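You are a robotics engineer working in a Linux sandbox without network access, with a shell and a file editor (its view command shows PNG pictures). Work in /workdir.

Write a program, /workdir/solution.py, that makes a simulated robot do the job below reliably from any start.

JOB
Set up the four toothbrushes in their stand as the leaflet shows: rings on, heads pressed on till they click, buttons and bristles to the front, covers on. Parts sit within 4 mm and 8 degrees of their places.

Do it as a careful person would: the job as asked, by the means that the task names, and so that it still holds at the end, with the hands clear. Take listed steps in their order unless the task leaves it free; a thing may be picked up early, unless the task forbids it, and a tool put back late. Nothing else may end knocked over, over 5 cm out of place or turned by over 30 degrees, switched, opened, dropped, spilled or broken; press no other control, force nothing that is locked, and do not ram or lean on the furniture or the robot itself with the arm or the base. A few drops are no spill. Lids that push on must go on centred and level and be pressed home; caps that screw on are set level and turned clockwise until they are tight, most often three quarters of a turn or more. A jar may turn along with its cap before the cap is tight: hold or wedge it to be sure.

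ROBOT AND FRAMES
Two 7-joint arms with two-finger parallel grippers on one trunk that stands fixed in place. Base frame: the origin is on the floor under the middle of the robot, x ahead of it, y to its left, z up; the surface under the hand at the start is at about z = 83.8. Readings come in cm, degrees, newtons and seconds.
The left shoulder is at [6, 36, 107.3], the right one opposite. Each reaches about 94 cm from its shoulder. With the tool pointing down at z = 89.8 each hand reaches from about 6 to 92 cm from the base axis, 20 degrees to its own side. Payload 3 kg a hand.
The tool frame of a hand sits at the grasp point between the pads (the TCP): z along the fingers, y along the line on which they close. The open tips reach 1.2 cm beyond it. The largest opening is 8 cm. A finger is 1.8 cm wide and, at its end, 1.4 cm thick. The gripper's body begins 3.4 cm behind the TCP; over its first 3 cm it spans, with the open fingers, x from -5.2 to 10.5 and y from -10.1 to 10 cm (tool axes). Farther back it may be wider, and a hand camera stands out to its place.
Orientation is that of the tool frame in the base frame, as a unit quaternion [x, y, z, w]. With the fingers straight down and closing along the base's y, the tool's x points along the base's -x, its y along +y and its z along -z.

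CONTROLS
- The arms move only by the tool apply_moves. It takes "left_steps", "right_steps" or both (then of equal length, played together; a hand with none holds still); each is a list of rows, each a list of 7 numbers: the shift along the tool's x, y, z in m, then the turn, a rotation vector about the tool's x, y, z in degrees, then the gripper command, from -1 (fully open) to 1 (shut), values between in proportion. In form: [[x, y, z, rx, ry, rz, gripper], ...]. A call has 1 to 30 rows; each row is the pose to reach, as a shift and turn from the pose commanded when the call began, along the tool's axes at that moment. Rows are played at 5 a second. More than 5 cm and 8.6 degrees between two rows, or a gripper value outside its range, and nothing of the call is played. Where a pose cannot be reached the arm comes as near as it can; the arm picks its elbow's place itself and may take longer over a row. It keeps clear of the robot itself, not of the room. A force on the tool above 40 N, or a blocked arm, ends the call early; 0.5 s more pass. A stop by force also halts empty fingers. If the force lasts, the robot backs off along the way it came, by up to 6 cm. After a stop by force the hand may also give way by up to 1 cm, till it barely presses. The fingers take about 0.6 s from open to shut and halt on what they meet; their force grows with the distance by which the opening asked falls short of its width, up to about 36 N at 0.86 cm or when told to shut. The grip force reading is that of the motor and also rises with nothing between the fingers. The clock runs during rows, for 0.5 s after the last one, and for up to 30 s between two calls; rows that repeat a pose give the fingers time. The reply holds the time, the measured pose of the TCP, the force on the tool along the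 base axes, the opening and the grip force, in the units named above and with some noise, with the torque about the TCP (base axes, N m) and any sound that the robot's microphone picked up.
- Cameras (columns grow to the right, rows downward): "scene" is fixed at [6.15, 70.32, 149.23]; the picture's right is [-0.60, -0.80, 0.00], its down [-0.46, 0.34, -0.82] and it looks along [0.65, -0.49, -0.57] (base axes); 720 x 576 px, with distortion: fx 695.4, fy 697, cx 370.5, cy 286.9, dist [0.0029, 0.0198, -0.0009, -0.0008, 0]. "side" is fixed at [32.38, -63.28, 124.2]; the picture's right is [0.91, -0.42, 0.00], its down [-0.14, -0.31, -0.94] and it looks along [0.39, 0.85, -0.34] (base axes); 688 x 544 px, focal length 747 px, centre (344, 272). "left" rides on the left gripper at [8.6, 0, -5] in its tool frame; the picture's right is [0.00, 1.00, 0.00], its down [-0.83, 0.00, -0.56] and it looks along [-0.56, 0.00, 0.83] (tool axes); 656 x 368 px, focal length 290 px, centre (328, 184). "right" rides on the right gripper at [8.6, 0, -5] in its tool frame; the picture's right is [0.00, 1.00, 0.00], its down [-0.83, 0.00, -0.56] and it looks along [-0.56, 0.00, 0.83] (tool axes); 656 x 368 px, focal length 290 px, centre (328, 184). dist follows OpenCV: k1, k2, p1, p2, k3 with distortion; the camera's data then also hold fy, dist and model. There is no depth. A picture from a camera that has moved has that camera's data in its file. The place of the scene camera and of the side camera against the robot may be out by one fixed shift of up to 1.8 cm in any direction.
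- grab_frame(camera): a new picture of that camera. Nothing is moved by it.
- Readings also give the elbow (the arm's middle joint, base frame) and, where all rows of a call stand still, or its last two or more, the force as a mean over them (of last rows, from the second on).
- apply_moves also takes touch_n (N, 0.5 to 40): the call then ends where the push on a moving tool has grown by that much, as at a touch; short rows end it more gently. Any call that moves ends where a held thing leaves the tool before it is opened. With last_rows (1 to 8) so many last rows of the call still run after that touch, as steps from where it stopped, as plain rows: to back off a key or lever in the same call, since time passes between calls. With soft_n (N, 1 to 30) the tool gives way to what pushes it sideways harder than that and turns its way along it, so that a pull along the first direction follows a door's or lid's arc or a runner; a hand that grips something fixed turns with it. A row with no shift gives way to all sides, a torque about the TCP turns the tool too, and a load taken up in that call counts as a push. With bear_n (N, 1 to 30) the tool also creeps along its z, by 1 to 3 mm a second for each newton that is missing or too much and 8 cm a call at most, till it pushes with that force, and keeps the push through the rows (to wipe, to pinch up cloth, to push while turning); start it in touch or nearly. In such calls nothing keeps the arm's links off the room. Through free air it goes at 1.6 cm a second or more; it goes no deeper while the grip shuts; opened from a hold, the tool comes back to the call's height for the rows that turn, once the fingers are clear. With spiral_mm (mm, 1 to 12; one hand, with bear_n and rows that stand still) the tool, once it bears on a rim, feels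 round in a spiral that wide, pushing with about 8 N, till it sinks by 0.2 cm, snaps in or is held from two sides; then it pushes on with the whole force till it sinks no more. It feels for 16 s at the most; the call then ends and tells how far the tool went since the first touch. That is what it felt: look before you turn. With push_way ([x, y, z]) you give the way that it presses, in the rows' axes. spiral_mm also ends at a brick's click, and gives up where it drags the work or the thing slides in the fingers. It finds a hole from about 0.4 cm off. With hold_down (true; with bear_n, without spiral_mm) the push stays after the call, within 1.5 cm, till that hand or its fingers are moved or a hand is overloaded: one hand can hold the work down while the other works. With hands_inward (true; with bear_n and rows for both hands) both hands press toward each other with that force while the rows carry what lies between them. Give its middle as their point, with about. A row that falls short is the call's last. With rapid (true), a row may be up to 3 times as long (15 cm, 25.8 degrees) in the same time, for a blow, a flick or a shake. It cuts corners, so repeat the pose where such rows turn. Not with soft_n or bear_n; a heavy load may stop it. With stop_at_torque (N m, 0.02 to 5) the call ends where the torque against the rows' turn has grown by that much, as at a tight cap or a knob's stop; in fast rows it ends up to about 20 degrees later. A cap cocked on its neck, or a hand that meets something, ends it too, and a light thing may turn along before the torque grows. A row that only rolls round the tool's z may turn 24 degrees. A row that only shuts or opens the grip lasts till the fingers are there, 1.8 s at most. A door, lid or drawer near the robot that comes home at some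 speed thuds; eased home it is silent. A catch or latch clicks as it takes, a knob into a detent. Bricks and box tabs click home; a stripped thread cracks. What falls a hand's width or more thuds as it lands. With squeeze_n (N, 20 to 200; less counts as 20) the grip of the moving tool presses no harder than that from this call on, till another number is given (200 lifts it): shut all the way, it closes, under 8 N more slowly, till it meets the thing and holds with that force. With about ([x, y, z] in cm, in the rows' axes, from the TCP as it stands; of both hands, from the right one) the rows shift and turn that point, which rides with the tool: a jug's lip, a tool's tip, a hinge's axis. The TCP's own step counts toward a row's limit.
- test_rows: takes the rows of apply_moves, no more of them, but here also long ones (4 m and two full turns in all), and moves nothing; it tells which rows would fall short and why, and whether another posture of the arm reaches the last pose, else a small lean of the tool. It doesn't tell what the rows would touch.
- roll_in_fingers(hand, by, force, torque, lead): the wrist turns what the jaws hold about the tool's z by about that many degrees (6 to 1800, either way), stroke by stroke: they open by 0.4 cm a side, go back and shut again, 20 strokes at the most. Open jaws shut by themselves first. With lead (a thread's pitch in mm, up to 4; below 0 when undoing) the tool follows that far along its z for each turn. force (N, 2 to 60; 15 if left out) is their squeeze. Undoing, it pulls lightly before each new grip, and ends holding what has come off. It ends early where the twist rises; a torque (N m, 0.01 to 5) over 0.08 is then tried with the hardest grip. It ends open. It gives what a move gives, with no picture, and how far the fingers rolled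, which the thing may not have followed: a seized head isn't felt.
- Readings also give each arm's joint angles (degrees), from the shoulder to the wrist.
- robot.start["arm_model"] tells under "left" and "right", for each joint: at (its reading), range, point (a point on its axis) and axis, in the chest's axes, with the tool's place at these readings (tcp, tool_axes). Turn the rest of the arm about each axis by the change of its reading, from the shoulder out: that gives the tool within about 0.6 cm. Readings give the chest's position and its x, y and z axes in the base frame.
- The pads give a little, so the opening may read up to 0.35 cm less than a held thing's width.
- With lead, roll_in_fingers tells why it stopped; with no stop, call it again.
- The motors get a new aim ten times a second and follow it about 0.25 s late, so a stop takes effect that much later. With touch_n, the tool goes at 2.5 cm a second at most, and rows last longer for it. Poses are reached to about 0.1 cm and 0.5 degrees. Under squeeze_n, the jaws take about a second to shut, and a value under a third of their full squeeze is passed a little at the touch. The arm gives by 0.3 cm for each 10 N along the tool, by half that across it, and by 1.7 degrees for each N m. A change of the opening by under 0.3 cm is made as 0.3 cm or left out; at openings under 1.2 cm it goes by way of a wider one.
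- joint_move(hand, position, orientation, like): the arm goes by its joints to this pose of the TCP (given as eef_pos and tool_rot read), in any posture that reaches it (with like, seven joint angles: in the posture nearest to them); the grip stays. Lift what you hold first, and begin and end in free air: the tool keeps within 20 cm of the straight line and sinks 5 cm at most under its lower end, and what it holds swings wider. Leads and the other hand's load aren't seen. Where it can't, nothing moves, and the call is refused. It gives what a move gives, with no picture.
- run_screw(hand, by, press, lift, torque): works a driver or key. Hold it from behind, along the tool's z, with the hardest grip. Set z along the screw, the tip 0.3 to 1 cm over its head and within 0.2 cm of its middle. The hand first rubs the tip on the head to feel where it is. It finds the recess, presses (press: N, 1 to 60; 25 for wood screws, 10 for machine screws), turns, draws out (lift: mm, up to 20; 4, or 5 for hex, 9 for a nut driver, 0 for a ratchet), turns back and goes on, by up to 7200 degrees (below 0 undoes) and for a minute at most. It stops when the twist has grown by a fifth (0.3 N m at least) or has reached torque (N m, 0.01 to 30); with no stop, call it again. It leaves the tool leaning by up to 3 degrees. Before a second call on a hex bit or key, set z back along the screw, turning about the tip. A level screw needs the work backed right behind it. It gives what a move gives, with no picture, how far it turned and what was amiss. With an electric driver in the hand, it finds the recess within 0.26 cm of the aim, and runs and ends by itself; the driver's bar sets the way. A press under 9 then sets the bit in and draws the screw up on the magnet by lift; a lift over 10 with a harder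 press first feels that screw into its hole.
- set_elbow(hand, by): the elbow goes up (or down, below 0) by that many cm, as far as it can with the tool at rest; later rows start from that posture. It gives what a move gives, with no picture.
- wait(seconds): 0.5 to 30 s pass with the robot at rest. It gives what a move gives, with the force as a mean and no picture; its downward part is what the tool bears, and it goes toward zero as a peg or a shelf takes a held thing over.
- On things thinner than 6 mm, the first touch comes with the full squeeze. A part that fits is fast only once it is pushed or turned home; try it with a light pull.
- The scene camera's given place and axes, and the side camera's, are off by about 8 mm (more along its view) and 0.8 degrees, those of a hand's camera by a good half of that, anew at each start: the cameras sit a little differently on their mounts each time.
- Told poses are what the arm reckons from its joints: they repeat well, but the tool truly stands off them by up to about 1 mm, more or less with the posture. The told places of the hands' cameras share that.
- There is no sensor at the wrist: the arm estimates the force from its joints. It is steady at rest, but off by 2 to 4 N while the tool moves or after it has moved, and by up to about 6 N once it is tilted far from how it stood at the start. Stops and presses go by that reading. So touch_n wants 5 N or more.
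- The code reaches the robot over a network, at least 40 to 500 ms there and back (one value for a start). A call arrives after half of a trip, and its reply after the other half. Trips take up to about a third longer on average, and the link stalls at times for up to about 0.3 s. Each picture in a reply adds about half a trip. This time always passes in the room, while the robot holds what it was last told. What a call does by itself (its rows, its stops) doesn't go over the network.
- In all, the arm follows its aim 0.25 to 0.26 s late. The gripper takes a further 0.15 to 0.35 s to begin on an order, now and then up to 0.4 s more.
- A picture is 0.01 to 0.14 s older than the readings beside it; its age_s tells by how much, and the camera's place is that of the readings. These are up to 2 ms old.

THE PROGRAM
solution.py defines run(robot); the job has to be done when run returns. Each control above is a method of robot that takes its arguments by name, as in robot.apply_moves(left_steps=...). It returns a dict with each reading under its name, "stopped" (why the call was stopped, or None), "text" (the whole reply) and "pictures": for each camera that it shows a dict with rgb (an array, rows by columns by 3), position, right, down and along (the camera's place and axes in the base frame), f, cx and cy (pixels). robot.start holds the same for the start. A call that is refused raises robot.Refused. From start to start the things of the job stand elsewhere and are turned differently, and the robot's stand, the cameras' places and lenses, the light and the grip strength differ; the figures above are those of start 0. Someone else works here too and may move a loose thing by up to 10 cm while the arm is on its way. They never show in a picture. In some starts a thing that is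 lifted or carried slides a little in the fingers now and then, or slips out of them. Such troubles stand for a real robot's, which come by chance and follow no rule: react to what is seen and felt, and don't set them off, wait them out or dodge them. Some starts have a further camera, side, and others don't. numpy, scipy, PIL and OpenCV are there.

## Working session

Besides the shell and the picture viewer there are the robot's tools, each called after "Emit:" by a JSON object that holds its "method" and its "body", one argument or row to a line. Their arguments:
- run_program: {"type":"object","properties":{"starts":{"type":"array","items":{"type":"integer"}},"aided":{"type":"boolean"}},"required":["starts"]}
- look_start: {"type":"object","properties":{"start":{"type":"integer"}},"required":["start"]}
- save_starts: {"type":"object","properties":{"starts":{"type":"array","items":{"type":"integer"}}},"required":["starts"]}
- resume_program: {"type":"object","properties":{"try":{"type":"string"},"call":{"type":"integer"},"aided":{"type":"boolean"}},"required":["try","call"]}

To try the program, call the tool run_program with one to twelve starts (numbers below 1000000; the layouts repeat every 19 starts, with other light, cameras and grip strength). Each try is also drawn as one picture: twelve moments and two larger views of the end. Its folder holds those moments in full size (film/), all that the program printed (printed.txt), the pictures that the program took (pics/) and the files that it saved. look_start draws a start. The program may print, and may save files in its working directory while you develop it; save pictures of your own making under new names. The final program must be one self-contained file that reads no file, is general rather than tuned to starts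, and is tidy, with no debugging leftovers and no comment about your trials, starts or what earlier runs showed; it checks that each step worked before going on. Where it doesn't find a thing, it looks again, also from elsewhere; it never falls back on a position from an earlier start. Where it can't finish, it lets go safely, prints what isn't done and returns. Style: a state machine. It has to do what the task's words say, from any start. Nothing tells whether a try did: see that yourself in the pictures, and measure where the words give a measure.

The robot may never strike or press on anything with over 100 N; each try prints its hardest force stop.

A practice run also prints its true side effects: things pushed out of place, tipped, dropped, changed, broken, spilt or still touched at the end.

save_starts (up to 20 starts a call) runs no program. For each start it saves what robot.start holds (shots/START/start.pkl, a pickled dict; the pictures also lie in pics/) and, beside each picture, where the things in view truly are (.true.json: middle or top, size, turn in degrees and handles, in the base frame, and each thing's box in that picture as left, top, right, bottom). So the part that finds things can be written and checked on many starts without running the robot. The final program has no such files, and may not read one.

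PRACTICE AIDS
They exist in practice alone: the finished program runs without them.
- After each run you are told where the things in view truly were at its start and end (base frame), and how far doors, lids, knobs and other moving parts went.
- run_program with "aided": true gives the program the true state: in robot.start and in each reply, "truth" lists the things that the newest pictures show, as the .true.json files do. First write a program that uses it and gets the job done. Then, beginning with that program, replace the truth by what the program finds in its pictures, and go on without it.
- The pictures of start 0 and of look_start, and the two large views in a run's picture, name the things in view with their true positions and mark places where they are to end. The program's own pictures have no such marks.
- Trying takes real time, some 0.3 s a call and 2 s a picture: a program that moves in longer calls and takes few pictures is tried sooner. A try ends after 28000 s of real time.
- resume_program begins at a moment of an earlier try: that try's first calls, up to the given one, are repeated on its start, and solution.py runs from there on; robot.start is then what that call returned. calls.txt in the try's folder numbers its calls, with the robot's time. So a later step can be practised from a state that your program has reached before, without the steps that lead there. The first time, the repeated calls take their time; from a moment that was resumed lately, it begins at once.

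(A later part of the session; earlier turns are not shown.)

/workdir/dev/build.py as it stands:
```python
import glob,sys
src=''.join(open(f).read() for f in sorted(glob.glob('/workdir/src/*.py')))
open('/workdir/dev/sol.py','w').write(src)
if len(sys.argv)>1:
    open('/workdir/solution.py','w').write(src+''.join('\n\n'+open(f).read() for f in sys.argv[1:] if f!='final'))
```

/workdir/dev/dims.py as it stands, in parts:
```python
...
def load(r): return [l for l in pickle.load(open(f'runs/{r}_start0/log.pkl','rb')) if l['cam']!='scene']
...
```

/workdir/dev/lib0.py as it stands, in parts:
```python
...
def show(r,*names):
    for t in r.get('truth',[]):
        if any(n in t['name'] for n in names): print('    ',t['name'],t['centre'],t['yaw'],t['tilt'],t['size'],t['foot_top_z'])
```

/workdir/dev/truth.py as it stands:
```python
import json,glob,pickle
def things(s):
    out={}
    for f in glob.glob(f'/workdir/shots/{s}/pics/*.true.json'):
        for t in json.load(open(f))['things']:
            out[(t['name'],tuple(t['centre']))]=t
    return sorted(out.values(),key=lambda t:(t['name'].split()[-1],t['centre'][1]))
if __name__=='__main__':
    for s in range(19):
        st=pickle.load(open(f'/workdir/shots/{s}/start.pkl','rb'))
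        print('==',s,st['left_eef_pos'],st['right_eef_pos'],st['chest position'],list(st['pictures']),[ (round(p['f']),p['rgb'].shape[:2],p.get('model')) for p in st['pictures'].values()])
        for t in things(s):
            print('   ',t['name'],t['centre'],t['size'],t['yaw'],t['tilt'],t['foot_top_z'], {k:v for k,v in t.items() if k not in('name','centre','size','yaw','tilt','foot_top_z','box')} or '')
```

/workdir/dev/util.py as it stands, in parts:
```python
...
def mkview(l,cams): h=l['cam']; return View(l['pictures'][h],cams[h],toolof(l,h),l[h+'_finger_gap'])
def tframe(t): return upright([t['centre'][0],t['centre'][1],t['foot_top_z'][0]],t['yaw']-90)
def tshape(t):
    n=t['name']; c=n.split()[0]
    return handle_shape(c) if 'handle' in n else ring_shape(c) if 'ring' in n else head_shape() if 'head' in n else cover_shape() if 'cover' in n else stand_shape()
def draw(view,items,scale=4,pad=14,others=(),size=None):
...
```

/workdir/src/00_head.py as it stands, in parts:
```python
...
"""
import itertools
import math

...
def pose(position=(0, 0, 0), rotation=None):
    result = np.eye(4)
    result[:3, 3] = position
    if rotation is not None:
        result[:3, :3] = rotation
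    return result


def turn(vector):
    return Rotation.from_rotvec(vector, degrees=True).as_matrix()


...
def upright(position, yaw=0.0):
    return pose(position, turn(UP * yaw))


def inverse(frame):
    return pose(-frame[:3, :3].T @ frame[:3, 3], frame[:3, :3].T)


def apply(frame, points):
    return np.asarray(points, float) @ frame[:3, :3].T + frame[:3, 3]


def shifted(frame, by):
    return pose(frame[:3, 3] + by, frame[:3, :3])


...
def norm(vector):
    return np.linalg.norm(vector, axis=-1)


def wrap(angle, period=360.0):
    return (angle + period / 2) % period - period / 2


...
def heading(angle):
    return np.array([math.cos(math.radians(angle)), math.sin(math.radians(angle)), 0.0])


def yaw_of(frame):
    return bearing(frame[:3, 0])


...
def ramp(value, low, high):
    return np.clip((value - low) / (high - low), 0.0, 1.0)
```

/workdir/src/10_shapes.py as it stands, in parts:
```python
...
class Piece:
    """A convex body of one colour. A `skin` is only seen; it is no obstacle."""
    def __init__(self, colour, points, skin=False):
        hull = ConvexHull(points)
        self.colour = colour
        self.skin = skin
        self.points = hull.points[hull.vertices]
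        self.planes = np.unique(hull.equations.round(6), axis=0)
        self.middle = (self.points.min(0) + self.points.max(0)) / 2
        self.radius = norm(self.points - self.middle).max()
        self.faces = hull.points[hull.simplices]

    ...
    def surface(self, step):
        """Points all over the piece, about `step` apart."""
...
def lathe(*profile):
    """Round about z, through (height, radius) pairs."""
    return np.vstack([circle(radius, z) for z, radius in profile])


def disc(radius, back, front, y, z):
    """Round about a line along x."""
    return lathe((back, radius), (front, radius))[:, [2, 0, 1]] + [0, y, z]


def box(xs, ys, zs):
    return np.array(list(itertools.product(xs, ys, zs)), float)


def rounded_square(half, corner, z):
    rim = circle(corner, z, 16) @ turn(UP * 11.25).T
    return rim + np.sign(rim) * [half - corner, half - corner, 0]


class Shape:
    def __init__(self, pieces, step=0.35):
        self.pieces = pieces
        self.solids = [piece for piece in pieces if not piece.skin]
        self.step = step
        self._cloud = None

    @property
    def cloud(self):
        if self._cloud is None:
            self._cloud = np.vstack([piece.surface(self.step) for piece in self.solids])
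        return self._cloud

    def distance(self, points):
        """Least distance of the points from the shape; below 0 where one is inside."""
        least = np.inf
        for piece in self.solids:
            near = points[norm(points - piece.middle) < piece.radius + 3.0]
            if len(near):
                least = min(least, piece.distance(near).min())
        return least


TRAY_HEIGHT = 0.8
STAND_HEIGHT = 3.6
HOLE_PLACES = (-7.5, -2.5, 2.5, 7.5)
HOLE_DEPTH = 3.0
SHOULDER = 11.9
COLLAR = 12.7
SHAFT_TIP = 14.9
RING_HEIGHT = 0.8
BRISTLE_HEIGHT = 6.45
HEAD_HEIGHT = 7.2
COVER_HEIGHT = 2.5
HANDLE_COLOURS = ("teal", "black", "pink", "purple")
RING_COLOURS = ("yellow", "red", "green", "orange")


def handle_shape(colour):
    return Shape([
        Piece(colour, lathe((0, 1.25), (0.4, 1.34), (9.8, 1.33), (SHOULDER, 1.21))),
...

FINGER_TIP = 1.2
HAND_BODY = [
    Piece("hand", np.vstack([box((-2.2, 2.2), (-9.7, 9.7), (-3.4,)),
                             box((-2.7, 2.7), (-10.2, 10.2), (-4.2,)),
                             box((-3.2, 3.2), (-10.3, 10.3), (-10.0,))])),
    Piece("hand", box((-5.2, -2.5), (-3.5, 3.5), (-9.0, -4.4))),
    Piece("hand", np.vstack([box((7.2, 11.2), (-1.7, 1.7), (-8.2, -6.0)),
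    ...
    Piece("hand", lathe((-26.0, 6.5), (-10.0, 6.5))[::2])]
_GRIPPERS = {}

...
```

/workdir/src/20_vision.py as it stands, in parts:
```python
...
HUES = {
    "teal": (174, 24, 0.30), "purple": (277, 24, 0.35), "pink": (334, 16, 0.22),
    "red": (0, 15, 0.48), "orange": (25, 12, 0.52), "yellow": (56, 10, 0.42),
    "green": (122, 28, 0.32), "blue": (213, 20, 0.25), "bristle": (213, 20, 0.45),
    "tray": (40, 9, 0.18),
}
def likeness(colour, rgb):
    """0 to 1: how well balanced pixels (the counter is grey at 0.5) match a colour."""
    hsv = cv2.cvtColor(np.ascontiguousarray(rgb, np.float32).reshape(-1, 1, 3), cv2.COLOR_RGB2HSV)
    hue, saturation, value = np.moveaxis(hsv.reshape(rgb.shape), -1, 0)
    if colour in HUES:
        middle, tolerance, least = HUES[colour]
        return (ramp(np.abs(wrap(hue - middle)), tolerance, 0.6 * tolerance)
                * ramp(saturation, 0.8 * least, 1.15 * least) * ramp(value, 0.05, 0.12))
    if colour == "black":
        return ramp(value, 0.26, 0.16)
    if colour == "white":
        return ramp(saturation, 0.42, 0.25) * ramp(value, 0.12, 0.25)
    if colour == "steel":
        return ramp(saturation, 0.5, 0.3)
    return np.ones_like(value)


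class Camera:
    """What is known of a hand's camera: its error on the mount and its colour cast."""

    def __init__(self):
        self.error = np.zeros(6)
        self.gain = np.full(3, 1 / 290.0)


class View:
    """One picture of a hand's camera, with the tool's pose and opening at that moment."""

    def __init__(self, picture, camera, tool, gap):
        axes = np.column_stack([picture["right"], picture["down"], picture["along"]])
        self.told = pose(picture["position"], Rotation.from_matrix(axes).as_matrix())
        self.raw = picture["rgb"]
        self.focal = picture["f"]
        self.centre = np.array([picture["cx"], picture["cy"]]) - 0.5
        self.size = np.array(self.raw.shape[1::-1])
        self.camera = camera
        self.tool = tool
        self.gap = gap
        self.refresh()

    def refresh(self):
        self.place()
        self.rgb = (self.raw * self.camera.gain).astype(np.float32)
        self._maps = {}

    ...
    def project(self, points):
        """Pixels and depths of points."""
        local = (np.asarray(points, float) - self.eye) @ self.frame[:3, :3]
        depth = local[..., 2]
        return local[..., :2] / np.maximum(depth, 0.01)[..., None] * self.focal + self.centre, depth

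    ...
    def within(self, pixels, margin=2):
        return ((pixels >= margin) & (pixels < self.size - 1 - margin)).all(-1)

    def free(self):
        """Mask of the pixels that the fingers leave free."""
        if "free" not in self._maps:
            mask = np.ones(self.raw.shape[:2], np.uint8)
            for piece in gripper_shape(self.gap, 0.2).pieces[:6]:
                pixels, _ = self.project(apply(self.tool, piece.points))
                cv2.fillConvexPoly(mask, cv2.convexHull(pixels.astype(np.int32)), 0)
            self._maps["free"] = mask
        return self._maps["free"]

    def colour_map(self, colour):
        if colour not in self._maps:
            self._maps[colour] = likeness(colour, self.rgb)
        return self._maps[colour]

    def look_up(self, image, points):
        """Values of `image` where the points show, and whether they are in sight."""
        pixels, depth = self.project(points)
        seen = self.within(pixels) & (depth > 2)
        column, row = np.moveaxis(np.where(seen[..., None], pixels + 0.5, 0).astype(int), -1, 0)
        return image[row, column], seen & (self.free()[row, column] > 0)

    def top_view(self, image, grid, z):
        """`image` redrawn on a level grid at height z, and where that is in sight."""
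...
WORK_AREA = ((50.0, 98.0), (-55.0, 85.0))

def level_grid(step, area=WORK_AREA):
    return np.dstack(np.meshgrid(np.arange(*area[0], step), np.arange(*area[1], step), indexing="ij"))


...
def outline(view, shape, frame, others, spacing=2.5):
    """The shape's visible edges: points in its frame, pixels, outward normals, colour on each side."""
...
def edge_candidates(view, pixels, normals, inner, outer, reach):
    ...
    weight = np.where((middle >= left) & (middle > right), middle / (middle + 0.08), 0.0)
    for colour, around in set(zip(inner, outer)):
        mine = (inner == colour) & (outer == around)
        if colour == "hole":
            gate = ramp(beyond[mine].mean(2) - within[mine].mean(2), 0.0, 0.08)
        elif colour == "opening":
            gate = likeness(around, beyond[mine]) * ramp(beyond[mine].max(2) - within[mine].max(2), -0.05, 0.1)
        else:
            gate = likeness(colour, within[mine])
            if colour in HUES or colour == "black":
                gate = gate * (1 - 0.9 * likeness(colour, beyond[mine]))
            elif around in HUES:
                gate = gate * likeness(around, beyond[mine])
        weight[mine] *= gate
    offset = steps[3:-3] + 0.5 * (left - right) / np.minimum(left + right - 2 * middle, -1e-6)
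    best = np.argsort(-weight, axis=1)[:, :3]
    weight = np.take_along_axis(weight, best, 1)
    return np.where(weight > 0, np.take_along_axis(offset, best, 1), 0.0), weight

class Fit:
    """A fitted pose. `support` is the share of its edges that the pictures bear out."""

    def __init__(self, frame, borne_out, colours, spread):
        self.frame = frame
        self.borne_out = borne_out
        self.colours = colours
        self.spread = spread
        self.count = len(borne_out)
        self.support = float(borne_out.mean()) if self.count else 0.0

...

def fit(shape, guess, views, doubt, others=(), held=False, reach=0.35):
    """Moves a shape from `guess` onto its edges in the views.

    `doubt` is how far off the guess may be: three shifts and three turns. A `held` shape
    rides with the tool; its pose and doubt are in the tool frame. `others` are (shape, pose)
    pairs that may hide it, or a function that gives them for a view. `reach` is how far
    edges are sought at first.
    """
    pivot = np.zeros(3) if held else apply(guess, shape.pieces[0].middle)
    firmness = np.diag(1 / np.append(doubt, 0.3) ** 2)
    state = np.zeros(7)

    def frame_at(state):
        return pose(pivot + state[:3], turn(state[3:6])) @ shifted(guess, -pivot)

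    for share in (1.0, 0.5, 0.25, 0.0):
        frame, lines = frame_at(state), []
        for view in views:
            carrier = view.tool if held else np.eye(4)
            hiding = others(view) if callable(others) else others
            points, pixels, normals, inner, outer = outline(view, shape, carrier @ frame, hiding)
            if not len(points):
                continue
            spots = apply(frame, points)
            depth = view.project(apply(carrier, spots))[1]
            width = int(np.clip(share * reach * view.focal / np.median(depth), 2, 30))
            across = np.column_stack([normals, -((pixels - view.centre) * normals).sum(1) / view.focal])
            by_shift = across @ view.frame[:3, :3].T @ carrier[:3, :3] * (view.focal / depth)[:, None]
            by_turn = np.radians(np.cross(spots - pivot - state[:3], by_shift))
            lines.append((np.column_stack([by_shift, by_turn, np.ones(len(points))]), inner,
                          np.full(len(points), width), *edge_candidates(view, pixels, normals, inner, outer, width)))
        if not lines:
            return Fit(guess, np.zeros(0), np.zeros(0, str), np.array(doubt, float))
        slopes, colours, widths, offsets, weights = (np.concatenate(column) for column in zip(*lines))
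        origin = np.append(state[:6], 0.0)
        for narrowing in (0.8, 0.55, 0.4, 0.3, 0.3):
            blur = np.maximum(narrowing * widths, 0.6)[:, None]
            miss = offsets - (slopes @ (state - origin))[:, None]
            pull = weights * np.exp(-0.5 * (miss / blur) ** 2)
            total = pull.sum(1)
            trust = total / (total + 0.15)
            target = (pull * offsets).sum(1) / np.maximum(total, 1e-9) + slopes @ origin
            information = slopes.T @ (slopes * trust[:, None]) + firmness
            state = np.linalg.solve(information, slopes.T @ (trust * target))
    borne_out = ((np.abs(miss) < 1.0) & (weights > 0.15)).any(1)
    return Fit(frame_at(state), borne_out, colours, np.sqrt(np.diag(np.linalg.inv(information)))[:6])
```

View /workdir/view/a.png

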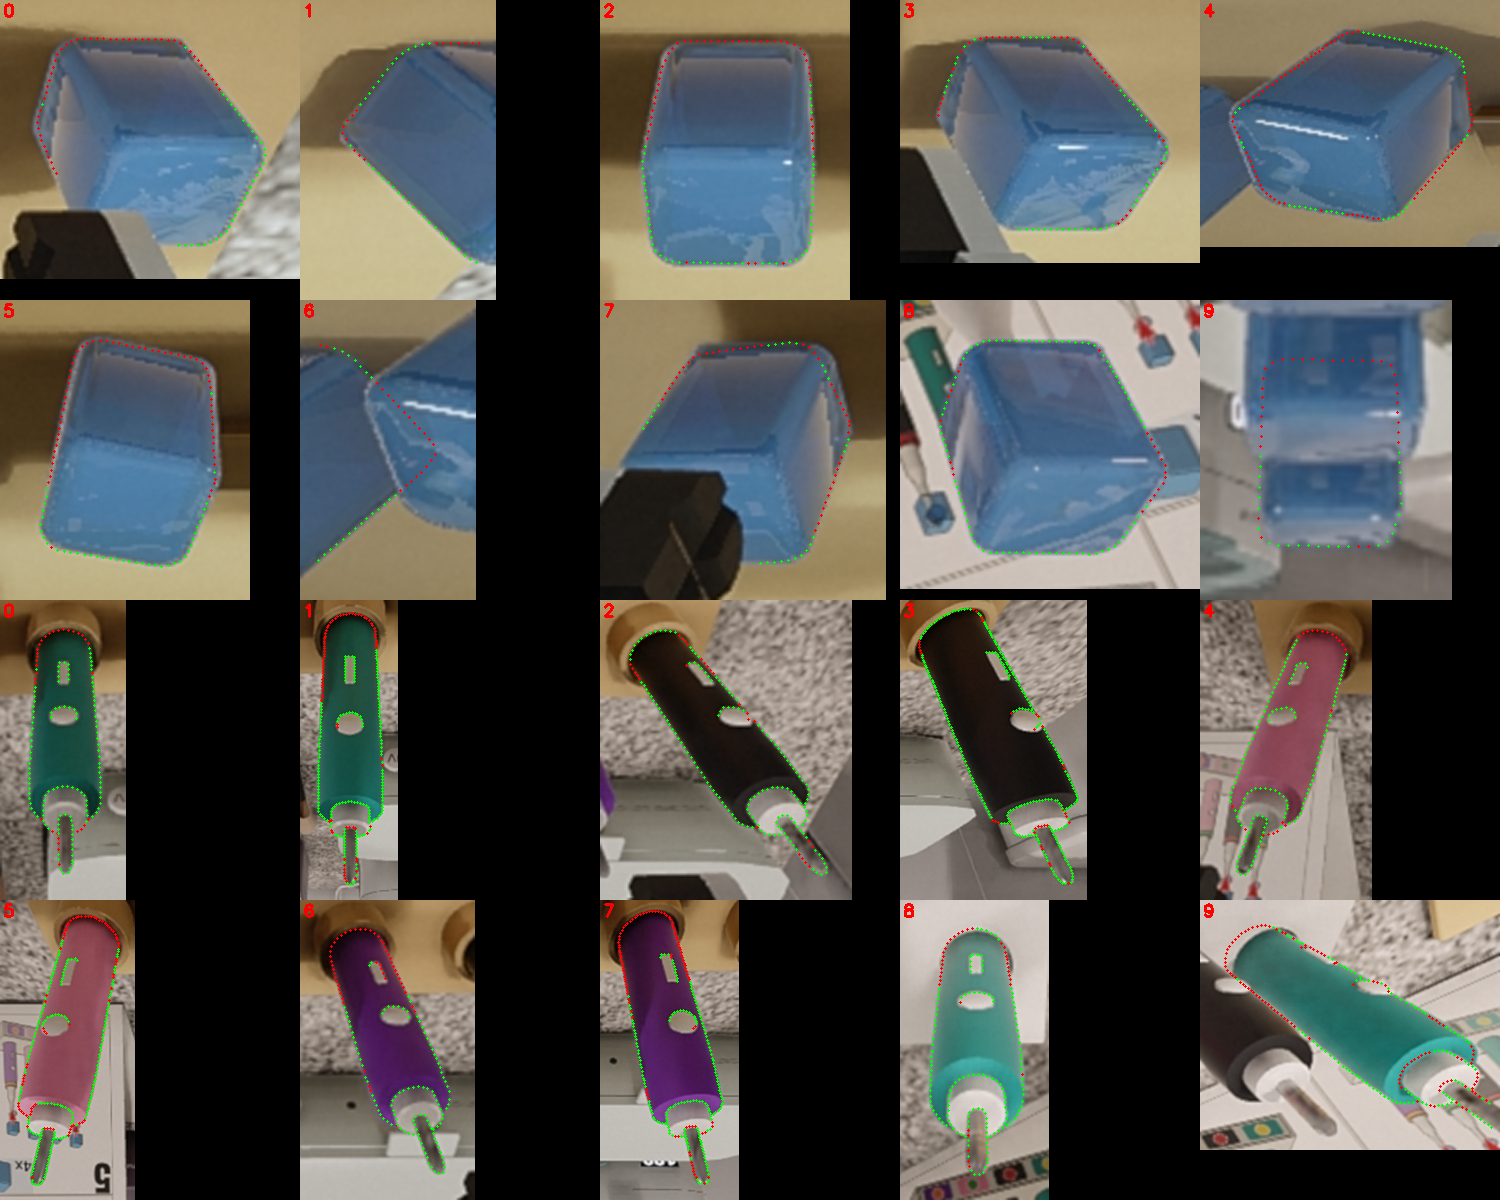

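```bash
cd /workdir && python - <<'EOF'
p='src/10_shapes.py'; s=open(p).read()
a=s.index('class Shape:'); b=s.index('FINGER_TIP = 1.2')
s=s[:a]+'''class Shape:
    def __init__(self, pieces, step=0.4):
        self.pieces = pieces
        self.solids = [piece for piece in pieces if not piece.skin]
        self.corners = np.vstack([piece.points for piece in self.solids])
        self.middle = (self.corners.min(0) + self.corners.max(0)) / 2
        self.step = step

    @functools.cached_property
    def cloud(self):
        return np.vstack([piece.surface(self.step) for piece in self.solids])

    @functools.cached_property
    def samples(self):
        """For each colour, some points of the surface that show it, and their normals."""
        groups = {}
        for piece in self.pieces:
            points = piece.surface(piece.radius / 12)
            normals = piece.planes[(points @ piece.planes[:, :3].T + piece.planes[:, 3]).argmax(1), :3]
            bare = np.all([other.distance(points + 0.02 * normals) > 0 for other in self.pieces], axis=0)
            groups.setdefault(piece.colour, []).append(np.hstack([points, normals])[bare])
        groups = {colour: np.vstack(rows) for colour, rows in groups.items() if colour != "steel"}
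        return {colour: np.random.default_rng(0).permutation(rows)[:120].reshape(-1, 2, 3).swapaxes(0, 1)
                for colour, rows in groups.items()}

    def distance(self, points):
        """Least distance of the points from the shape; below 0 where one is inside."""
        least = np.inf
        for piece in self.solids:
            near = points[(np.abs(points - piece.middle) < piece.half + 2.5).all(1)]
            if len(near):
                least = min(least, piece.distance(near).min())
        return least


TRAY_HEIGHT = 0.8
STAND_HEIGHT = 3.6
HOLE_PLACES = (-7.5, -2.5, 2.5, 7.5)
HOLE_FLOOR = 0.9
SHOULDER = 12.0
COLLAR = 12.8
SHAFT_TIP = 14.9
RING_HEIGHT = 0.72
BRISTLE_HEIGHT = 6.5
COVER_HEIGHT = 2.5
COVER_SEAT = (0.33, 0.0, 5.0)
HANDLE_COLOURS = ("teal", "black", "pink", "purple")
RING_COLOURS = ("yellow", "red", "green", "orange")


def handle_shape(colour):
    return Shape([
        Piece(colour, lathe((0, 1.25), (0.3, 1.31), (10.0, 1.33), (SHOULDER, 1.24))),
        Piece("white", lathe((SHOULDER, 0.75), (COLLAR, 0.75))),
        Piece("steel", lathe((COLLAR, 0.23), (14.55, 0.23), (SHAFT_TIP, 0.14))),
        Piece("button", disc(0.49, 1.1, 1.38, 0, 8.7), skin=True),
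        Piece("button", box((1.1, 1.38), (-0.2, 0.2), (5.0, 6.5)), skin=True)])


def ring_shape(colour):
    return Shape([
        Piece(colour, lathe((0, 1.25), (RING_HEIGHT, 1.25))),
        Piece("opening", lathe((RING_HEIGHT - 0.01, 0.82), (RING_HEIGHT + 0.01, 0.82)), skin=True)])


def head_shape(colour):
    return Shape([
        Piece("white", lathe((0, 0.89), (2.2, 0.76), (3.3, 0.42))),
        Piece("white", lathe((3.3, 0.42), (4.4, 0.37))),
        Piece("white", lathe((4.4, 0.37), (5.9, 0.3))),
        Piece("white", disc(0.69, -0.3, 0.27, 0, BRISTLE_HEIGHT)),
        Piece(colour, disc(0.69, 0.27, 1.04, 0, BRISTLE_HEIGHT))], step=0.3)


def cover_shape(colour):
    return Shape([Piece(colour, np.vstack([
        rounded_square(1.11, 0.42, 0), rounded_square(1.14, 0.44, 0.2),
        rounded_square(1.14, 0.44, COVER_HEIGHT - 0.18), rounded_square(1.09, 0.38, COVER_HEIGHT - 0.05),
        rounded_square(0.96, 0.22, COVER_HEIGHT)]))])


def stand_shape(colour):
    pieces = [Piece(colour, box((-3.5, 3.5), (-10.4, 10.4), (0, STAND_HEIGHT)))]
    for y in HOLE_PLACES:
        mouth = lathe((STAND_HEIGHT, 1.43), (STAND_HEIGHT + 0.01, 1.43)) + [0, y, 0]
        pieces.append(Piece("hole", mouth, skin=True))
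    return Shape(pieces, step=0.8)


@functools.cache
def shape_of(kind, colour):
    makers = {"handle": handle_shape, "ring": ring_shape, "head": head_shape, "cover": cover_shape,
              "stand": stand_shape}
    return makers[kind](colour)


@functools.cache
def post_shape(radius, height):
    return Shape([Piece("wood", lathe((0, radius), (height, radius))[::2])], step=0.5)


'''+s[b:]
s=s.replace('''        self.radius = norm(self.points - self.middle).max()
''','''        self.half = self.points.max(0) - self.middle
        self.radius = norm(self.points - self.middle).max()
''')
a=s.index('_GRIPPERS = {}')
s=s[:a]+'''CAMERA_PLACE = np.array([8.6, 0.0, -5.0])
CAMERA_AXIS = np.array([-0.56, 0.0, 0.83])


@functools.cache
def gripper_shape(gap, margin=0.0):
    """The hand at this opening, in the tool frame, with fingers stouter by `margin`."""
    half, wide = gap / 2, 0.9 + margin
    pad = box((-wide, wide), (half - margin, half + 1.4 + margin), (-0.65 - margin, FINGER_TIP + margin))
    shank = np.vstack([box((-wide, wide), (half + 0.7 - margin, half + 1.5 + margin), (-0.65,)),
                       box((-wide - 0.15, wide + 0.15), (half + 1.6 - margin, half + 2.7 + margin), (-2.3,))])
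    root = box((-wide - 0.15, wide + 0.15), (half + 1.1, half + 2.7 + margin), (-3.5, -2.3))
    fingers = [Piece("hand", part * [1, side, 1]) for side in (-1, 1) for part in (pad, shank, root)]
    return Shape(fingers + HAND_BODY)
'''
open(p,'w').write(s)

p='src/00_head.py'; s=open(p).read()
s=s.replace("import itertools\n","import functools\nimport itertools\n")
open(p,'w').write(s)

p='src/20_vision.py'; s=open(p).read()
s=s.replace('''    if colour == "white":
        return''','''    if colour in ("white", "button"):
        return''')
s=s.replace('''class Camera:''','''def blueness(rgb):
    return (rgb[..., 2] - rgb[..., 0]) / (rgb[..., 2] + rgb[..., 0] + 0.05)


class Camera:''')
s=s.replace('''        else:
            gate = likeness(colour, within[mine])
''','''        elif colour == "blue":
            gate = (ramp(blueness(within[mine]) - blueness(beyond[mine]), 0.02, 0.12)
                    * ramp(blueness(within[mine]), -0.12, 0.0) * ramp(blueness(beyond[mine]), 0.22, 0.1))
        else:
            gate = likeness(colour, within[mine])
''')
s=s.replace('''    def __init__(self, picture, camera, tool, gap):''','''    def __init__(self, picture, camera, tool, gap, load=None):''')
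s=s.replace('''        self.gap = gap
        self.refresh()''','''        self.gap = round(gap, 1)
        self.load = load
        self.refresh()''')
s=s.replace('''    """One picture of a hand's camera, with the tool's pose and opening at that moment."""''','''    """One picture of a hand's camera, with the tool's pose and opening at that moment.

    `load` is the shape and pose of a held part that is in the way.
    """''')
s=s.replace('''        """Mask of the pixels that the fingers leave free."""
        if "free" not in self._maps:
            mask = np.ones(self.raw.shape[:2], np.uint8)
            for piece in gripper_shape(self.gap, 0.2).pieces[:6]:
                pixels, _ = self.project(apply(self.tool, piece.points))
                cv2.fillConvexPoly(mask, cv2.convexHull(pixels.astype(np.int32)), 0)
''','''        """Mask of the pixels that the fingers and their load leave free."""
        if "free" not in self._maps:
            mask = np.ones(self.raw.shape[:2], np.uint8)
            bodies = [apply(self.tool, piece.points) for piece in gripper_shape(self.gap, 0.2).pieces[:6]]
            if self.load:
                bodies += [apply(self.load[1], piece.points * [1.25, 1.25, 1]) for piece in self.load[0].solids]
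            for points in bodies:
                cv2.fillConvexPoly(mask, cv2.convexHull(self.project(points)[0].astype(np.int32)), 0)
''')
s=s.replace('''def fit(shape, guess, views, doubt, others=(), held=False, reach=0.35):
    """Moves a shape from `guess` onto its edges in the views.

    `doubt` is how far off the guess may be: three shifts and three turns. A `held` shape
    rides with the tool; its pose and doubt are in the tool frame. `others` are (shape, pose)
    pairs that may hide it, or a function that gives them for a view. `reach` is how far
    edges are sought at first.
    """
    pivot = np.zeros(3) if held else apply(guess, shape.pieces[0].middle)
    firmness = np.diag(1 / np.append(doubt, 0.3) ** 2)
    state = np.zeros(7)

    def frame_at(state):
        return pose(pivot + state[:3], turn(state[3:6])) @ shifted(guess, -pivot)
''','''class Doubt:
    """How far off a pose may be: shifts along and turns about the axes of the frame `about`."""

    def __init__(self, about, shifts, turns):
        self.about = about
        self.sizes = np.array([*shifts, *turns], float)


def fit(shape, guess, views, doubt, others=(), reach=0.35):
    """Moves a shape from `guess` onto its edges in the views.

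    `others` are (shape, pose) pairs that may hide it. `reach` is how far edges are sought at first.
    """
    firmness = np.diag(1 / np.append(doubt.sizes, 0.3) ** 2)
    state = np.zeros(7)

    def frame_at(state):
        return doubt.about @ pose(state[:3], turn(state[3:6])) @ inverse(doubt.about) @ guess
''')
s=s.replace('''            carrier = view.tool if held else np.eye(4)
            hiding = others(view) if callable(others) else others
            points, pixels, normals, inner, outer = outline(view, shape, carrier @ frame, hiding)
''','''            hiding = [*others, view.load] if view.load else others
            points, pixels, normals, inner, outer = outline(view, shape, frame, hiding)
''')
s=s.replace("view.project(apply(carrier, spots))[1]","view.project(spots)[1]")
s=s.replace("@ carrier[:3, :3] * (view.focal","@ doubt.about[:3, :3] * (view.focal")
s=s.replace("np.cross(spots - pivot - state[:3], by_shift)","np.cross(apply(inverse(doubt.about), spots) - state[:3], by_shift)")
s=s.replace("return Fit(guess, np.zeros(0), np.zeros(0, str), np.array(doubt, float))","return Fit(guess, np.zeros(0), np.zeros(0, str))")
s=s.replace("return Fit(frame_at(state), borne_out, colours, np.sqrt(np.diag(np.linalg.inv(information)))[:6])","return Fit(frame_at(state), borne_out, colours)")
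s=s.replace("def __init__(self, frame, borne_out, colours, spread):","def __init__(self, frame, borne_out, colours):").replace("        self.spread = spread\n","")
s=s.rstrip()+"\n"
open(p,'w').write(s)
EOF
cat > src/25_finding.py <<'EOF'


# --------------------------------------------------------------------------- finding things

def agreement(shape, frames, views):
    """0 to 1 for each of the poses: how well the views show the shape's colours there."""
    turns, places = frames[:, :3, :3].swapaxes(1, 2), frames[:, None, :3, 3]
    scores, weights = [], []
    for colour, (points, normals) in shape.samples.items():
        points, normals = points @ turns + places, normals @ turns
        matched, looked = np.full(len(frames), 1.0), np.full(len(frames), 3.0)
        for view in views:
            image = 1 - view.colour_map(shape.pieces[0].colour) if colour == "opening" else view.colour_map(colour)
            values, seen = view.look_up(image, points)
            sight = view.eye - points
            facing = seen * np.clip(3 * (normals * sight).sum(-1) / norm(sight), 0, 1)
            matched += (facing * values).sum(1)
            looked += facing.sum(1)
        scores.append(matched / looked)
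        weights.append(1.0 if colour in HUES or colour == "black" else 0.3)
    return np.average(scores, axis=0, weights=weights)


def search(shape, guess, views, doubt):
    """The pose within the doubt round `guess` whose colours agree best, and that agreement."""
    chance = np.random.default_rng(0)
    states = np.zeros((1, 6))
    for share in (1.0, 0.5, 0.25, 0.12):
        states = np.vstack([states, chance.choice(states, 110) + share * doubt.sizes * chance.normal(size=(110, 6))])
        moves = np.tile(np.eye(4), (len(states), 1, 1))
        moves[:, :3, :3], moves[:, :3, 3] = turn(states[:, 3:]), states[:, :3]
        frames = doubt.about @ moves @ inverse(doubt.about) @ guess
        scores = agreement(shape, frames, views)
        best = np.argsort(0.002 * norm(states / doubt.sizes) ** 2 - scores)[:8]
        states = states[best]
    return frames[best[0]], scores[best[0]]


def views_of(point, views, most=4):
    """The nearest views that have the point in sight."""
    showing = [view for view in views if view.within(view.project(point)[0], 12) and view.project(point)[1] > 4]
    return sorted(showing, key=lambda view: norm(view.eye - point))[:most]


def resting_doubt(shape, frame, shift, yaw, lift=0.03, lean=0.3):
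    """The doubt about a thing that stands or lies on something."""
    return Doubt(pose(apply(frame, shape.middle)), (shift, shift, lift), (lean, lean, yaw))


def locate(shape, guesses, views, others, shift, yaw, lift=0.03, lean=0.3):
    """The best fit of a resting shape near one of the guesses. Its `score` also weighs the colours."""
    views = views_of(apply(guesses[0], shape.middle), views)
    rough = [search(shape, guess, views, resting_doubt(shape, guess, shift, yaw, lift, lean)) for guess in guesses]
    fits = []
    for frame, _ in sorted(rough, key=lambda found: -found[1])[:3]:
        found = fit(shape, frame, views, resting_doubt(shape, frame, 0.3, 10, lift, lean), others)
        found.score = found.support * agreement(shape, found.frame[None], views)[0] * min(1, found.count / 30)
        fits.append(found)
    return max(fits, key=lambda found: found.score)


GRID_STEP = 0.25


def level_mean(views, images, z):
    """The mean over the views of what their images show at each cell of the level grid."""
    tops = [view.top_view(image, level_grid(GRID_STEP), z) for view, image in zip(views, images)]
    return sum(top * seen for top, seen in tops) / (sum(seen.astype(np.float32) for _, seen in tops) + 0.3)


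def peaks(votes, count, least, spacing):
    """Places of the level grid with the most votes."""
    grid, votes, found = level_grid(GRID_STEP), votes.copy(), []
    while len(found) < count and votes.max() > least:
        found.append(grid[np.unravel_index(votes.argmax(), votes.shape)])
        votes[norm(grid - found[-1]) < spacing] = 0
    return found


def blurred(image, width):
    return cv2.GaussianBlur(image, (0, 0), width / GRID_STEP)


def colour_votes(views, colour, heights, width):
    images = [view.colour_map(colour) for view in views]
    return blurred(np.mean([level_mean(views, images, z) for z in heights], axis=0), width)


def read_labels(frame, views):
    """For the stand at this pose: how much each label shows each handle's and each ring's colour."""
    patch = box((3.5,), (-1.6, -1.3, 1.3, 1.6), (1.2, 1.8, 2.4))
    dot = box((3.5,), (-0.3, 0, 0.3), (1.5, 1.8, 2.1))
    shown = np.zeros((2, 4, 4))
    for view in views:
        if apply(inverse(frame), view.eye)[0] > 7:
            for row, (points, colours) in enumerate(((patch, HANDLE_COLOURS), (dot, RING_COLOURS))):
                for (slot, y), (index, colour) in itertools.product(enumerate(HOLE_PLACES), enumerate(colours)):
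                    values, seen = view.look_up(view.colour_map(colour), apply(frame, points + [0, y, 0]))
                    shown[row, slot, index] = max(shown[row, slot, index], (values * seen).mean())
    return shown


def label_match(shown):
    return np.mean([table[linear_sum_assignment(-table)] for table in shown])


def find_stand(views, counter, guesses, others):
    """The stand's pose, by its row of holes or else from the guesses; None if it doesn't show."""
    light = level_mean(views, [np.minimum(view.rgb.mean(2), 0.8) for view in views], counter + STAND_HEIGHT)
    around = [np.roll(blurred(light, 0.2), np.round(heading(angle)[:2] * 2.1 / GRID_STEP).astype(int), (0, 1))
              for angle in range(0, 360, 30)]
    holes = np.clip(np.sort(around, axis=0)[2] - blurred(light, 0.6), 0, 0.2)
    yaws = np.arange(0, 180, 2)
    rows = np.array([sum(np.roll(holes, np.round(heading(yaw + 90)[:2] * y / GRID_STEP).astype(int), (0, 1))
                         for y in HOLE_PLACES) for yaw in yaws])
    for place in peaks(rows.max(0), 3, 0.1, 3.0):
        cell = np.round((place - level_grid(GRID_STEP)[0, 0]) / GRID_STEP).astype(int)
        guesses = [*guesses, upright([*place, counter], yaws[rows[:, cell[0], cell[1]].argmax()])]
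    shape, best, best_score = shape_of("stand", "white"), None, 0.0
    for guess in guesses:
        near = views_of(guess[:3, 3], views)
        found = fit(shape, guess, near, resting_doubt(shape, guess, 0.5, 4), others(guess), reach=0.6)
        for frame in (found.frame, found.frame @ upright((0, 0, 0), 180)):
            labels = label_match(read_labels(frame, views))
            if found.support > 0.45 and labels > 0.3 and found.support + labels > best_score:
                best, best_score = frame, found.support + labels
    return best


def find_backdrop(points, counter, behind):
    """The leaflet's plane, as a normal towards the robot and an offset; it lies beyond x = `behind`."""
    points = points[(points[:, 2] > counter + 1.5) & (points[:, 0] > behind)]
    chance, best = np.random.default_rng(0), []
    for _ in range(600 if len(points) > 20 else 0):
        a, b, c = points[chance.choice(len(points), 3, replace=False)]
        normal = np.cross(b - a, c - a)
        normal = -np.sign(normal[0]) * normal / max(norm(normal), 1e-6)
        near = points[np.abs((points - a) @ normal) < 0.5]
        if normal[0] < -0.6 and 0 < normal[2] < 0.75 and len(near) > len(best):
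            best = near
    if len(best) < 20:
        normal = np.array([-0.9, 0.0, 0.436])
        return normal, -normal @ [behind + 5, 0, counter]
    normal = np.linalg.svd(best - best.mean(0), full_matrices=False)[2][2]
    normal *= -np.sign(normal[0])
    return normal, -normal @ best.mean(0)


# kind: heights at which its colour shows when it stands, its width, yaws to try, least score
LOOKS = {
    "handle": ((3.5, 6, 8.5, 11), 0.7, range(0, 360, 45), 0.25),
    "ring": ((0.0, 0.7), 0.8, (0,), 0.3),
    "cover": ((1.0,), 0.7, (0, 30, 60), 0.25),
    "head": ((6.2,), 0.4, range(0, 360, 45), 0.25),
}


def find_standing(kind, colour, count, views, counter, others):
    """Poses of up to `count` parts of one kind that stand on the counter or a tray."""
    heights, width, yaws, least = LOOKS[kind]
    shape, tray, fits = shape_of(kind, colour), counter + TRAY_HEIGHT, []
    for place in peaks(colour_votes(views, colour, tray + np.array(heights), width), count + 3, 0.12, 2.0):
        guesses = [upright([*place, tray - 0.2], yaw) for yaw in yaws]
        found = locate(shape, guesses, views, others, 0.4, 20, lift=0.3)
        level = min((counter, tray), key=lambda z: abs(z - found.frame[2, 3]))
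        guess = upright([*found.frame[:2, 3], level], yaw_of(found.frame))
        fits.append(locate(shape, [guess], views, others, 0.1, 3))
        if sum(found.score > 2 * least for found in fits) == count:
            break
    return distinct(fits, count, least, shape, others)


def distinct(fits, count, least, shape, others):
    """Poses of the best fits that lie neither in each other nor in other things."""
    frames = []
    for found in sorted(fits, key=lambda found: -found.score):
        middle = apply(found.frame, shape.middle)[None]
        bodies = [*others, *((shape, frame) for frame in frames)]
        if found.score > least and all(body.distance(apply(inverse(frame), middle)) > 0.3 for body, frame in bodies):
            frames.append(found.frame)
    return frames[:count]
EOF
python - <<'EOF'
p='/workdir/src/20_vision.py'; s=open(p).read()
s=s.replace("def level_grid(step, area=WORK_AREA):","@functools.cache\ndef level_grid(step, area=WORK_AREA):")
open(p,'w').write(s)
p='/workdir/dev/util.py'; s=open(p).read()
s=s.replace("return handle_shape(c) if 'handle' in n else ring_shape(c) if 'ring' in n else head_shape() if 'head' in n else cover_shape() if 'cover' in n else stand_shape()","return shape_of(n.split()[-1],{'head':'bristle','stand':'white'}.get(n.split()[-1],c))")
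open(p,'w').write(s)
EOF
python dev/build.py && cat > dev/t3.py <<'EOF'
import sys; sys.path.insert(0,'/workdir/dev')
from util import *
from truth import things
D=pickle.load(open('dev/prep.pkl','rb'))
od=sol.distinct
def dd(fits,*a): SC.append([round(float(f.score),2) for f in fits]); return od(fits,*a)
sol.distinct=dd
for s in map(int,sys.argv[1:]):
    cams,free,cloud=D[s]; T=things(s); SC=[]
    L=pickle.load(open(f'runs/005_start{s}/log.pkl','rb')); V=[mkview(l,cams) for l in L]
    t0=time.time(); S=find_stand(V,83.8,[],lambda g:[]); ts=tframe([t for t in T if 'stand' in t['name']][0])
    print('==',s,'stand',None if S is None else ((S[:2,3]-ts[:2,3]).round(2),round(wrap(yaw_of(S)-yaw_of(ts)),1),round(label_match(read_labels(S,V)),2)),round(time.time()-t0,1),find_backdrop(cloud,83.8,75))
    others=[(shape_of('stand','white'),ts)]
    for kind,cols,n in(('handle',HANDLE_COLOURS,1),('ring',RING_COLOURS,1),('cover',['blue'],4),('head',['bristle'],4)):
        t0=time.time(); out=[]; SC=[]
        for c in cols:
            for f in find_standing(kind,c,n,V,83.8,others):
                others.append((shape_of(kind,c),f))
                t=min([t for t in T if kind in t['name'] and (n>1 or c in t['name'])],key=lambda t:norm(np.array(t['centre'][:2])-f[:2,3])); tf=tframe(t)
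                d=f[:3,3]-tf[:3,3]; out.append(f"({d[0]:.2f} {d[1]:.2f} {d[2]:.1f} {wrap(yaw_of(f)-yaw_of(tf),{'cover':90,'ring':1e-3}.get(kind,360)):.0f})")
        print('  ',kind,' '.join(out),SC,round(time.time()-t0,1))
EOF
export OMP_NUM_THREADS=1; python dev/t3.py 1 2 5 9 > /tmp/a.txt 2>&1 & python dev/t3.py 12 15 17 18 > /tmp/b.txt 2>&1; wait; cat /tmp/a.txt /tmp/b.txt
```

```text
== 1 stand (array([-0.25,  0.04]), 0.3, np.float64(0.98)) 1.1 (array([-0.879, -0.018,  0.477]), np.float64(35.15087984645418))
   handle (-0.04 -0.03 -0.0 -0) (-0.12 -0.08 -0.0 1) (-0.08 -0.03 0.0 -2) (-0.16 -0.03 -0.0 0) [[0.6], [0.61], [0.6], [0.59]] 6.1
   ring (-0.12 -0.03 0.0 0) (-0.18 0.03 0.1 -0) (-0.08 -0.07 0.0 0) (-0.11 -0.01 0.0 0) [[0.48], [0.6], [0.44, 0.0], [0.71]] 2.0
   cover (-0.14 0.16 -0.0 -0) (-0.14 0.18 -0.0 -0) (-0.09 0.15 -0.0 -1) (-0.08 0.16 -0.0 1) [[0.6, 0.68, 0.61, 0.61]] 1.4
   head (0.01 0.14 -0.0 -3) (0.03 0.23 -0.0 1) (-0.30 -6.46 -0.0 30) (0.04 0.13 -0.0 0) [[0.8, 0.78, 0.78, 0.78]] 3.4
== 2 stand (array([ 0.05, -0.09]), 0.3, np.float64(0.98)) 0.9 (array([-0.861,  0.014,  0.509]), np.float64(35.53397994229604))
   handle (-0.12 -0.11 0.0 -0) (-0.07 -0.13 0.1 -1) (0.02 -0.13 0.0 -2) (-0.11 -0.10 0.0 0) [[0.47, 0.47, 0.11, 0.24], [0.14, 0.11, 0.14, 0.65], [0.49, 0.5, 0.29, 0.26], [0.59]] 11.5
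   ring (-0.02 -0.15 0.0 0) (-0.00 -0.11 0.0 -0) (0.01 -0.14 0.0 0) (-0.06 -0.17 0.0 0) [[0.46, 0.47], [0.58, 0.0, 0.57, 0.58], [0.44, 0.0], [0.67]] 2.4
   cover (0.07 -0.08 0.0 -2) (0.06 -0.04 -0.0 -1) (0.03 -0.05 -0.0 1) (-0.01 -0.04 -0.0 1) [[0.56, 0.5, 0.55, 0.53]] 1.3
   head (0.06 -0.16 0.0 0) (0.15 -0.07 0.0 3) (-0.77 -6.11 0.0 104) (-0.82 -0.57 -0.0 -124) [[0.37, 0.31, 0.69, 0.68, 0.12, 0.1, 0.06]] 5.6
== 5 stand (array([ 0.05, -0.02]), -0.4, np.float64(0.97)) 0.9 (array([-0.87 , -0.006,  0.492]), np.float64(33.6033358032033))
   handle (0.05 -0.10 0.0 -1) (0.03 -0.04 0.0 1) (0.12 -0.06 0.0 -1) [[0.48, 0.15, 0.12, 0.17], [0.19, 0.18, 0.19, 0.15], [0.52], [0.45, 0.17, 0.17, 0.11]] 10.4
   ring (0.05 -0.08 0.1 -0) (0.12 -0.04 0.1 -0) (0.49 0.31 -0.8 -0) (0.10 -0.11 0.0 -0) [[0.41, 0.01], [0.48, 0.0], [0.44], [0.68]] 1.8
   cover (0.00 0.04 0.0 -0) (-0.02 -0.04 -0.0 0) (0.00 -0.01 -0.0 0) (0.05 -0.05 -0.0 0) [[0.63, 0.61, 0.62, 0.57]] 1.3
   head (-0.64 -6.60 -0.0 30) (0.08 -0.04 0.0 0) (0.11 0.01 0.0 2) (0.10 0.00 0.0 -0) [[0.8, 0.7, 0.71, 0.76]] 3.0
== 9 stand (array([0.12, 0.03]), 0.3, np.float64(0.96)) 0.7 (array([-0.852, -0.039,  0.522]), np.float64(30.550764759150084))
   handle (0.14 0.18 0.0 -1) (-0.01 0.15 0.0 0) (0.12 0.13 0.0 -3) (0.12 0.16 0.0 1) [[0.53], [0.61], [0.49, 0.26, 0.45, 0.25], [0.48, 0.17, 0.48, 0.09]] 11.4
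   ring (0.12 0.07 0.0 -0) (0.11 0.09 0.0 -0) (0.03 0.06 0.0 -0) (0.12 0.08 0.0 0) [[0.46], [0.57, 0.58, 0.04], [0.42], [0.31, 0.69]] 2.3
   cover (-0.05 0.04 -0.0 -1) (-0.02 -0.03 -0.0 0) (-0.05 -0.02 -0.0 -0) (-0.03 0.01 -0.0 1) [[0.54, 0.62, 0.57, 0.57]] 1.3
   head (0.06 0.03 -0.0 0) (0.06 -0.05 -0.0 1) (0.14 0.01 0.0 1) (0.69 -6.63 -0.0 29) [[0.73, 0.7, 0.7, 0.73]] 3.2
== 12 stand (array([-0.05,  0.06]), 0.4, np.float64(0.99)) 1.0 (array([-0.857,  0.001,  0.516]), np.float64(31.635284206729644))
   handle (-0.09 0.02 0.0 0) (-0.16 0.07 0.0 -1) (-0.13 0.03 0.0 2) (-0.13 0.03 0.0 0) [[0.59], [0.13, 0.11, 0.63], [0.51], [0.55]] 6.1
   ring (-0.15 0.09 0.0 0) (-0.08 0.02 0.1 0) (-0.10 0.05 0.0 0) (-0.11 0.00 0.0 -0) [[0.42, 0.03], [0.54, 0.56], [0.49, 0.03], [0.57, 0.27, 0.25, 0.28]] 2.9
   cover (-0.10 -0.10 -0.0 -0) (-0.09 -0.08 -0.0 0) (-0.03 -0.11 -0.0 1) (0.02 -0.07 -0.1 -1) [[0.54, 0.5, 0.62, 0.62]] 1.3
   head (0.00 -0.24 -0.0 -1) (-0.40 -6.82 -0.0 30) (0.02 -0.02 -0.0 -1) (-0.40 -0.59 -0.0 -74) [[0.31, 0.68, 0.55, 0.72, 0.15, 0.17, 0.09]] 5.8
== 15 stand (array([-0.05, -0.03]), -0.4, np.float64(0.98)) 0.9 (array([-0.865, -0.001,  0.502]), np.float64(36.09763281062936))
   handle (-0.01 -0.14 0.0 1) (-0.09 -0.08 0.0 1) (0.03 -0.15 0.0 -2) (-0.10 -0.15 0.0 0) [[0.56], [0.11, 0.6], [0.49, 0.37, 0.48, 0.51], [0.51]] 8.9
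   ring (-0.07 -0.15 0.0 -0) (-0.08 -0.12 0.1 0) (-0.02 -0.12 0.0 -0) (-0.06 -0.14 0.0 -0) [[0.52, 0.0, 0.54, 0.53], [0.41, 0.0], [0.49, 0.0, 0.49], [0.62]] 2.6
   cover (-0.03 -0.02 0.0 0) (0.05 -0.07 -0.0 -1) (0.01 -0.04 0.0 -0) (0.02 0.00 0.0 -1) [[0.58, 0.59, 0.72, 0.58]] 1.3
   head (0.12 0.01 0.1 1) (-0.13 0.69 0.0 80) (0.54 -5.84 -0.0 111) (-0.71 0.47 -0.0 104) [[0.34, 0.43, 0.42, 0.73, 0.08, 0.09, 0.19]] 5.5
== 17 stand (array([-0.1, -0.1]), 0.0, np.float64(0.97)) 0.9 (array([-0.866, -0.003,  0.5  ]), np.float64(36.54171546179804))
   handle (0.01 -0.06 -0.0 1) (-0.11 -0.11 -0.0 -1) (0.00 -0.10 0.0 -0) (-0.05 -0.10 -0.0 -0) [[0.6], [0.13, 0.13, 0.04, 0.63], [0.59], [0.55]] 7.0
   ring (-0.08 -0.10 0.0 0) (-0.04 -0.17 0.0 0) (-0.01 -0.12 0.0 -0) (-0.03 -0.19 -0.0 -0) [[0.45], [0.59, 0.04, 0.0, 0.6], [0.46, 0.0], [0.7]] 2.3
   cover (0.03 -0.04 -0.0 0) (0.03 -0.07 -0.0 -0) (0.03 -0.05 -0.0 0) (0.03 0.03 -0.0 1) [[0.61, 0.61, 0.63, 0.62]] 1.8
   head (0.10 0.01 0.0 2) (0.20 -6.19 0.0 89) (-0.75 -0.38 -0.0 -87) (-0.42 -0.54 0.0 -80) [[0.35, 0.4, 0.42, 0.63, 0.07, 0.11, 0.11]] 5.7
== 18 stand (array([-0.01, -0.18]), 0.0, np.float64(0.98)) 0.9 (array([-0.852,  0.011,  0.523]), np.float64(33.77952065447147))
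   handle (-0.04 -0.14 0.0 1) (-0.01 -0.09 0.0 -0) (0.04 -0.17 -0.0 116) (0.02 -0.15 0.0 0) [[0.59], [0.63], [0.5, 0.5], [0.56]] 6.5
   ring (-0.07 -0.18 0.0 0) (0.02 -0.16 0.0 -0) (-0.01 -0.18 0.0 -0) (-0.03 -0.17 0.0 -0) [[0.49, 0.0, 0.5], [0.62], [0.46, 0.0], [0.32, 0.67]] 2.2
   cover (-0.15 -0.16 0.0 -1) (-0.07 -0.21 -0.0 -1) (-0.02 -0.20 -0.0 0) (-0.14 -0.20 0.0 0) [[0.66, 0.58, 0.61, 0.59]] 1.3
   head (0.05 -0.13 -0.0 4) (0.04 -6.33 -0.0 73) (-0.61 -0.74 0.0 -79) (-0.82 -0.42 -0.0 -86) [[0.36, 0.34, 0.41, 0.75, 0.1, 0.1, 0.18]] 5.3
```

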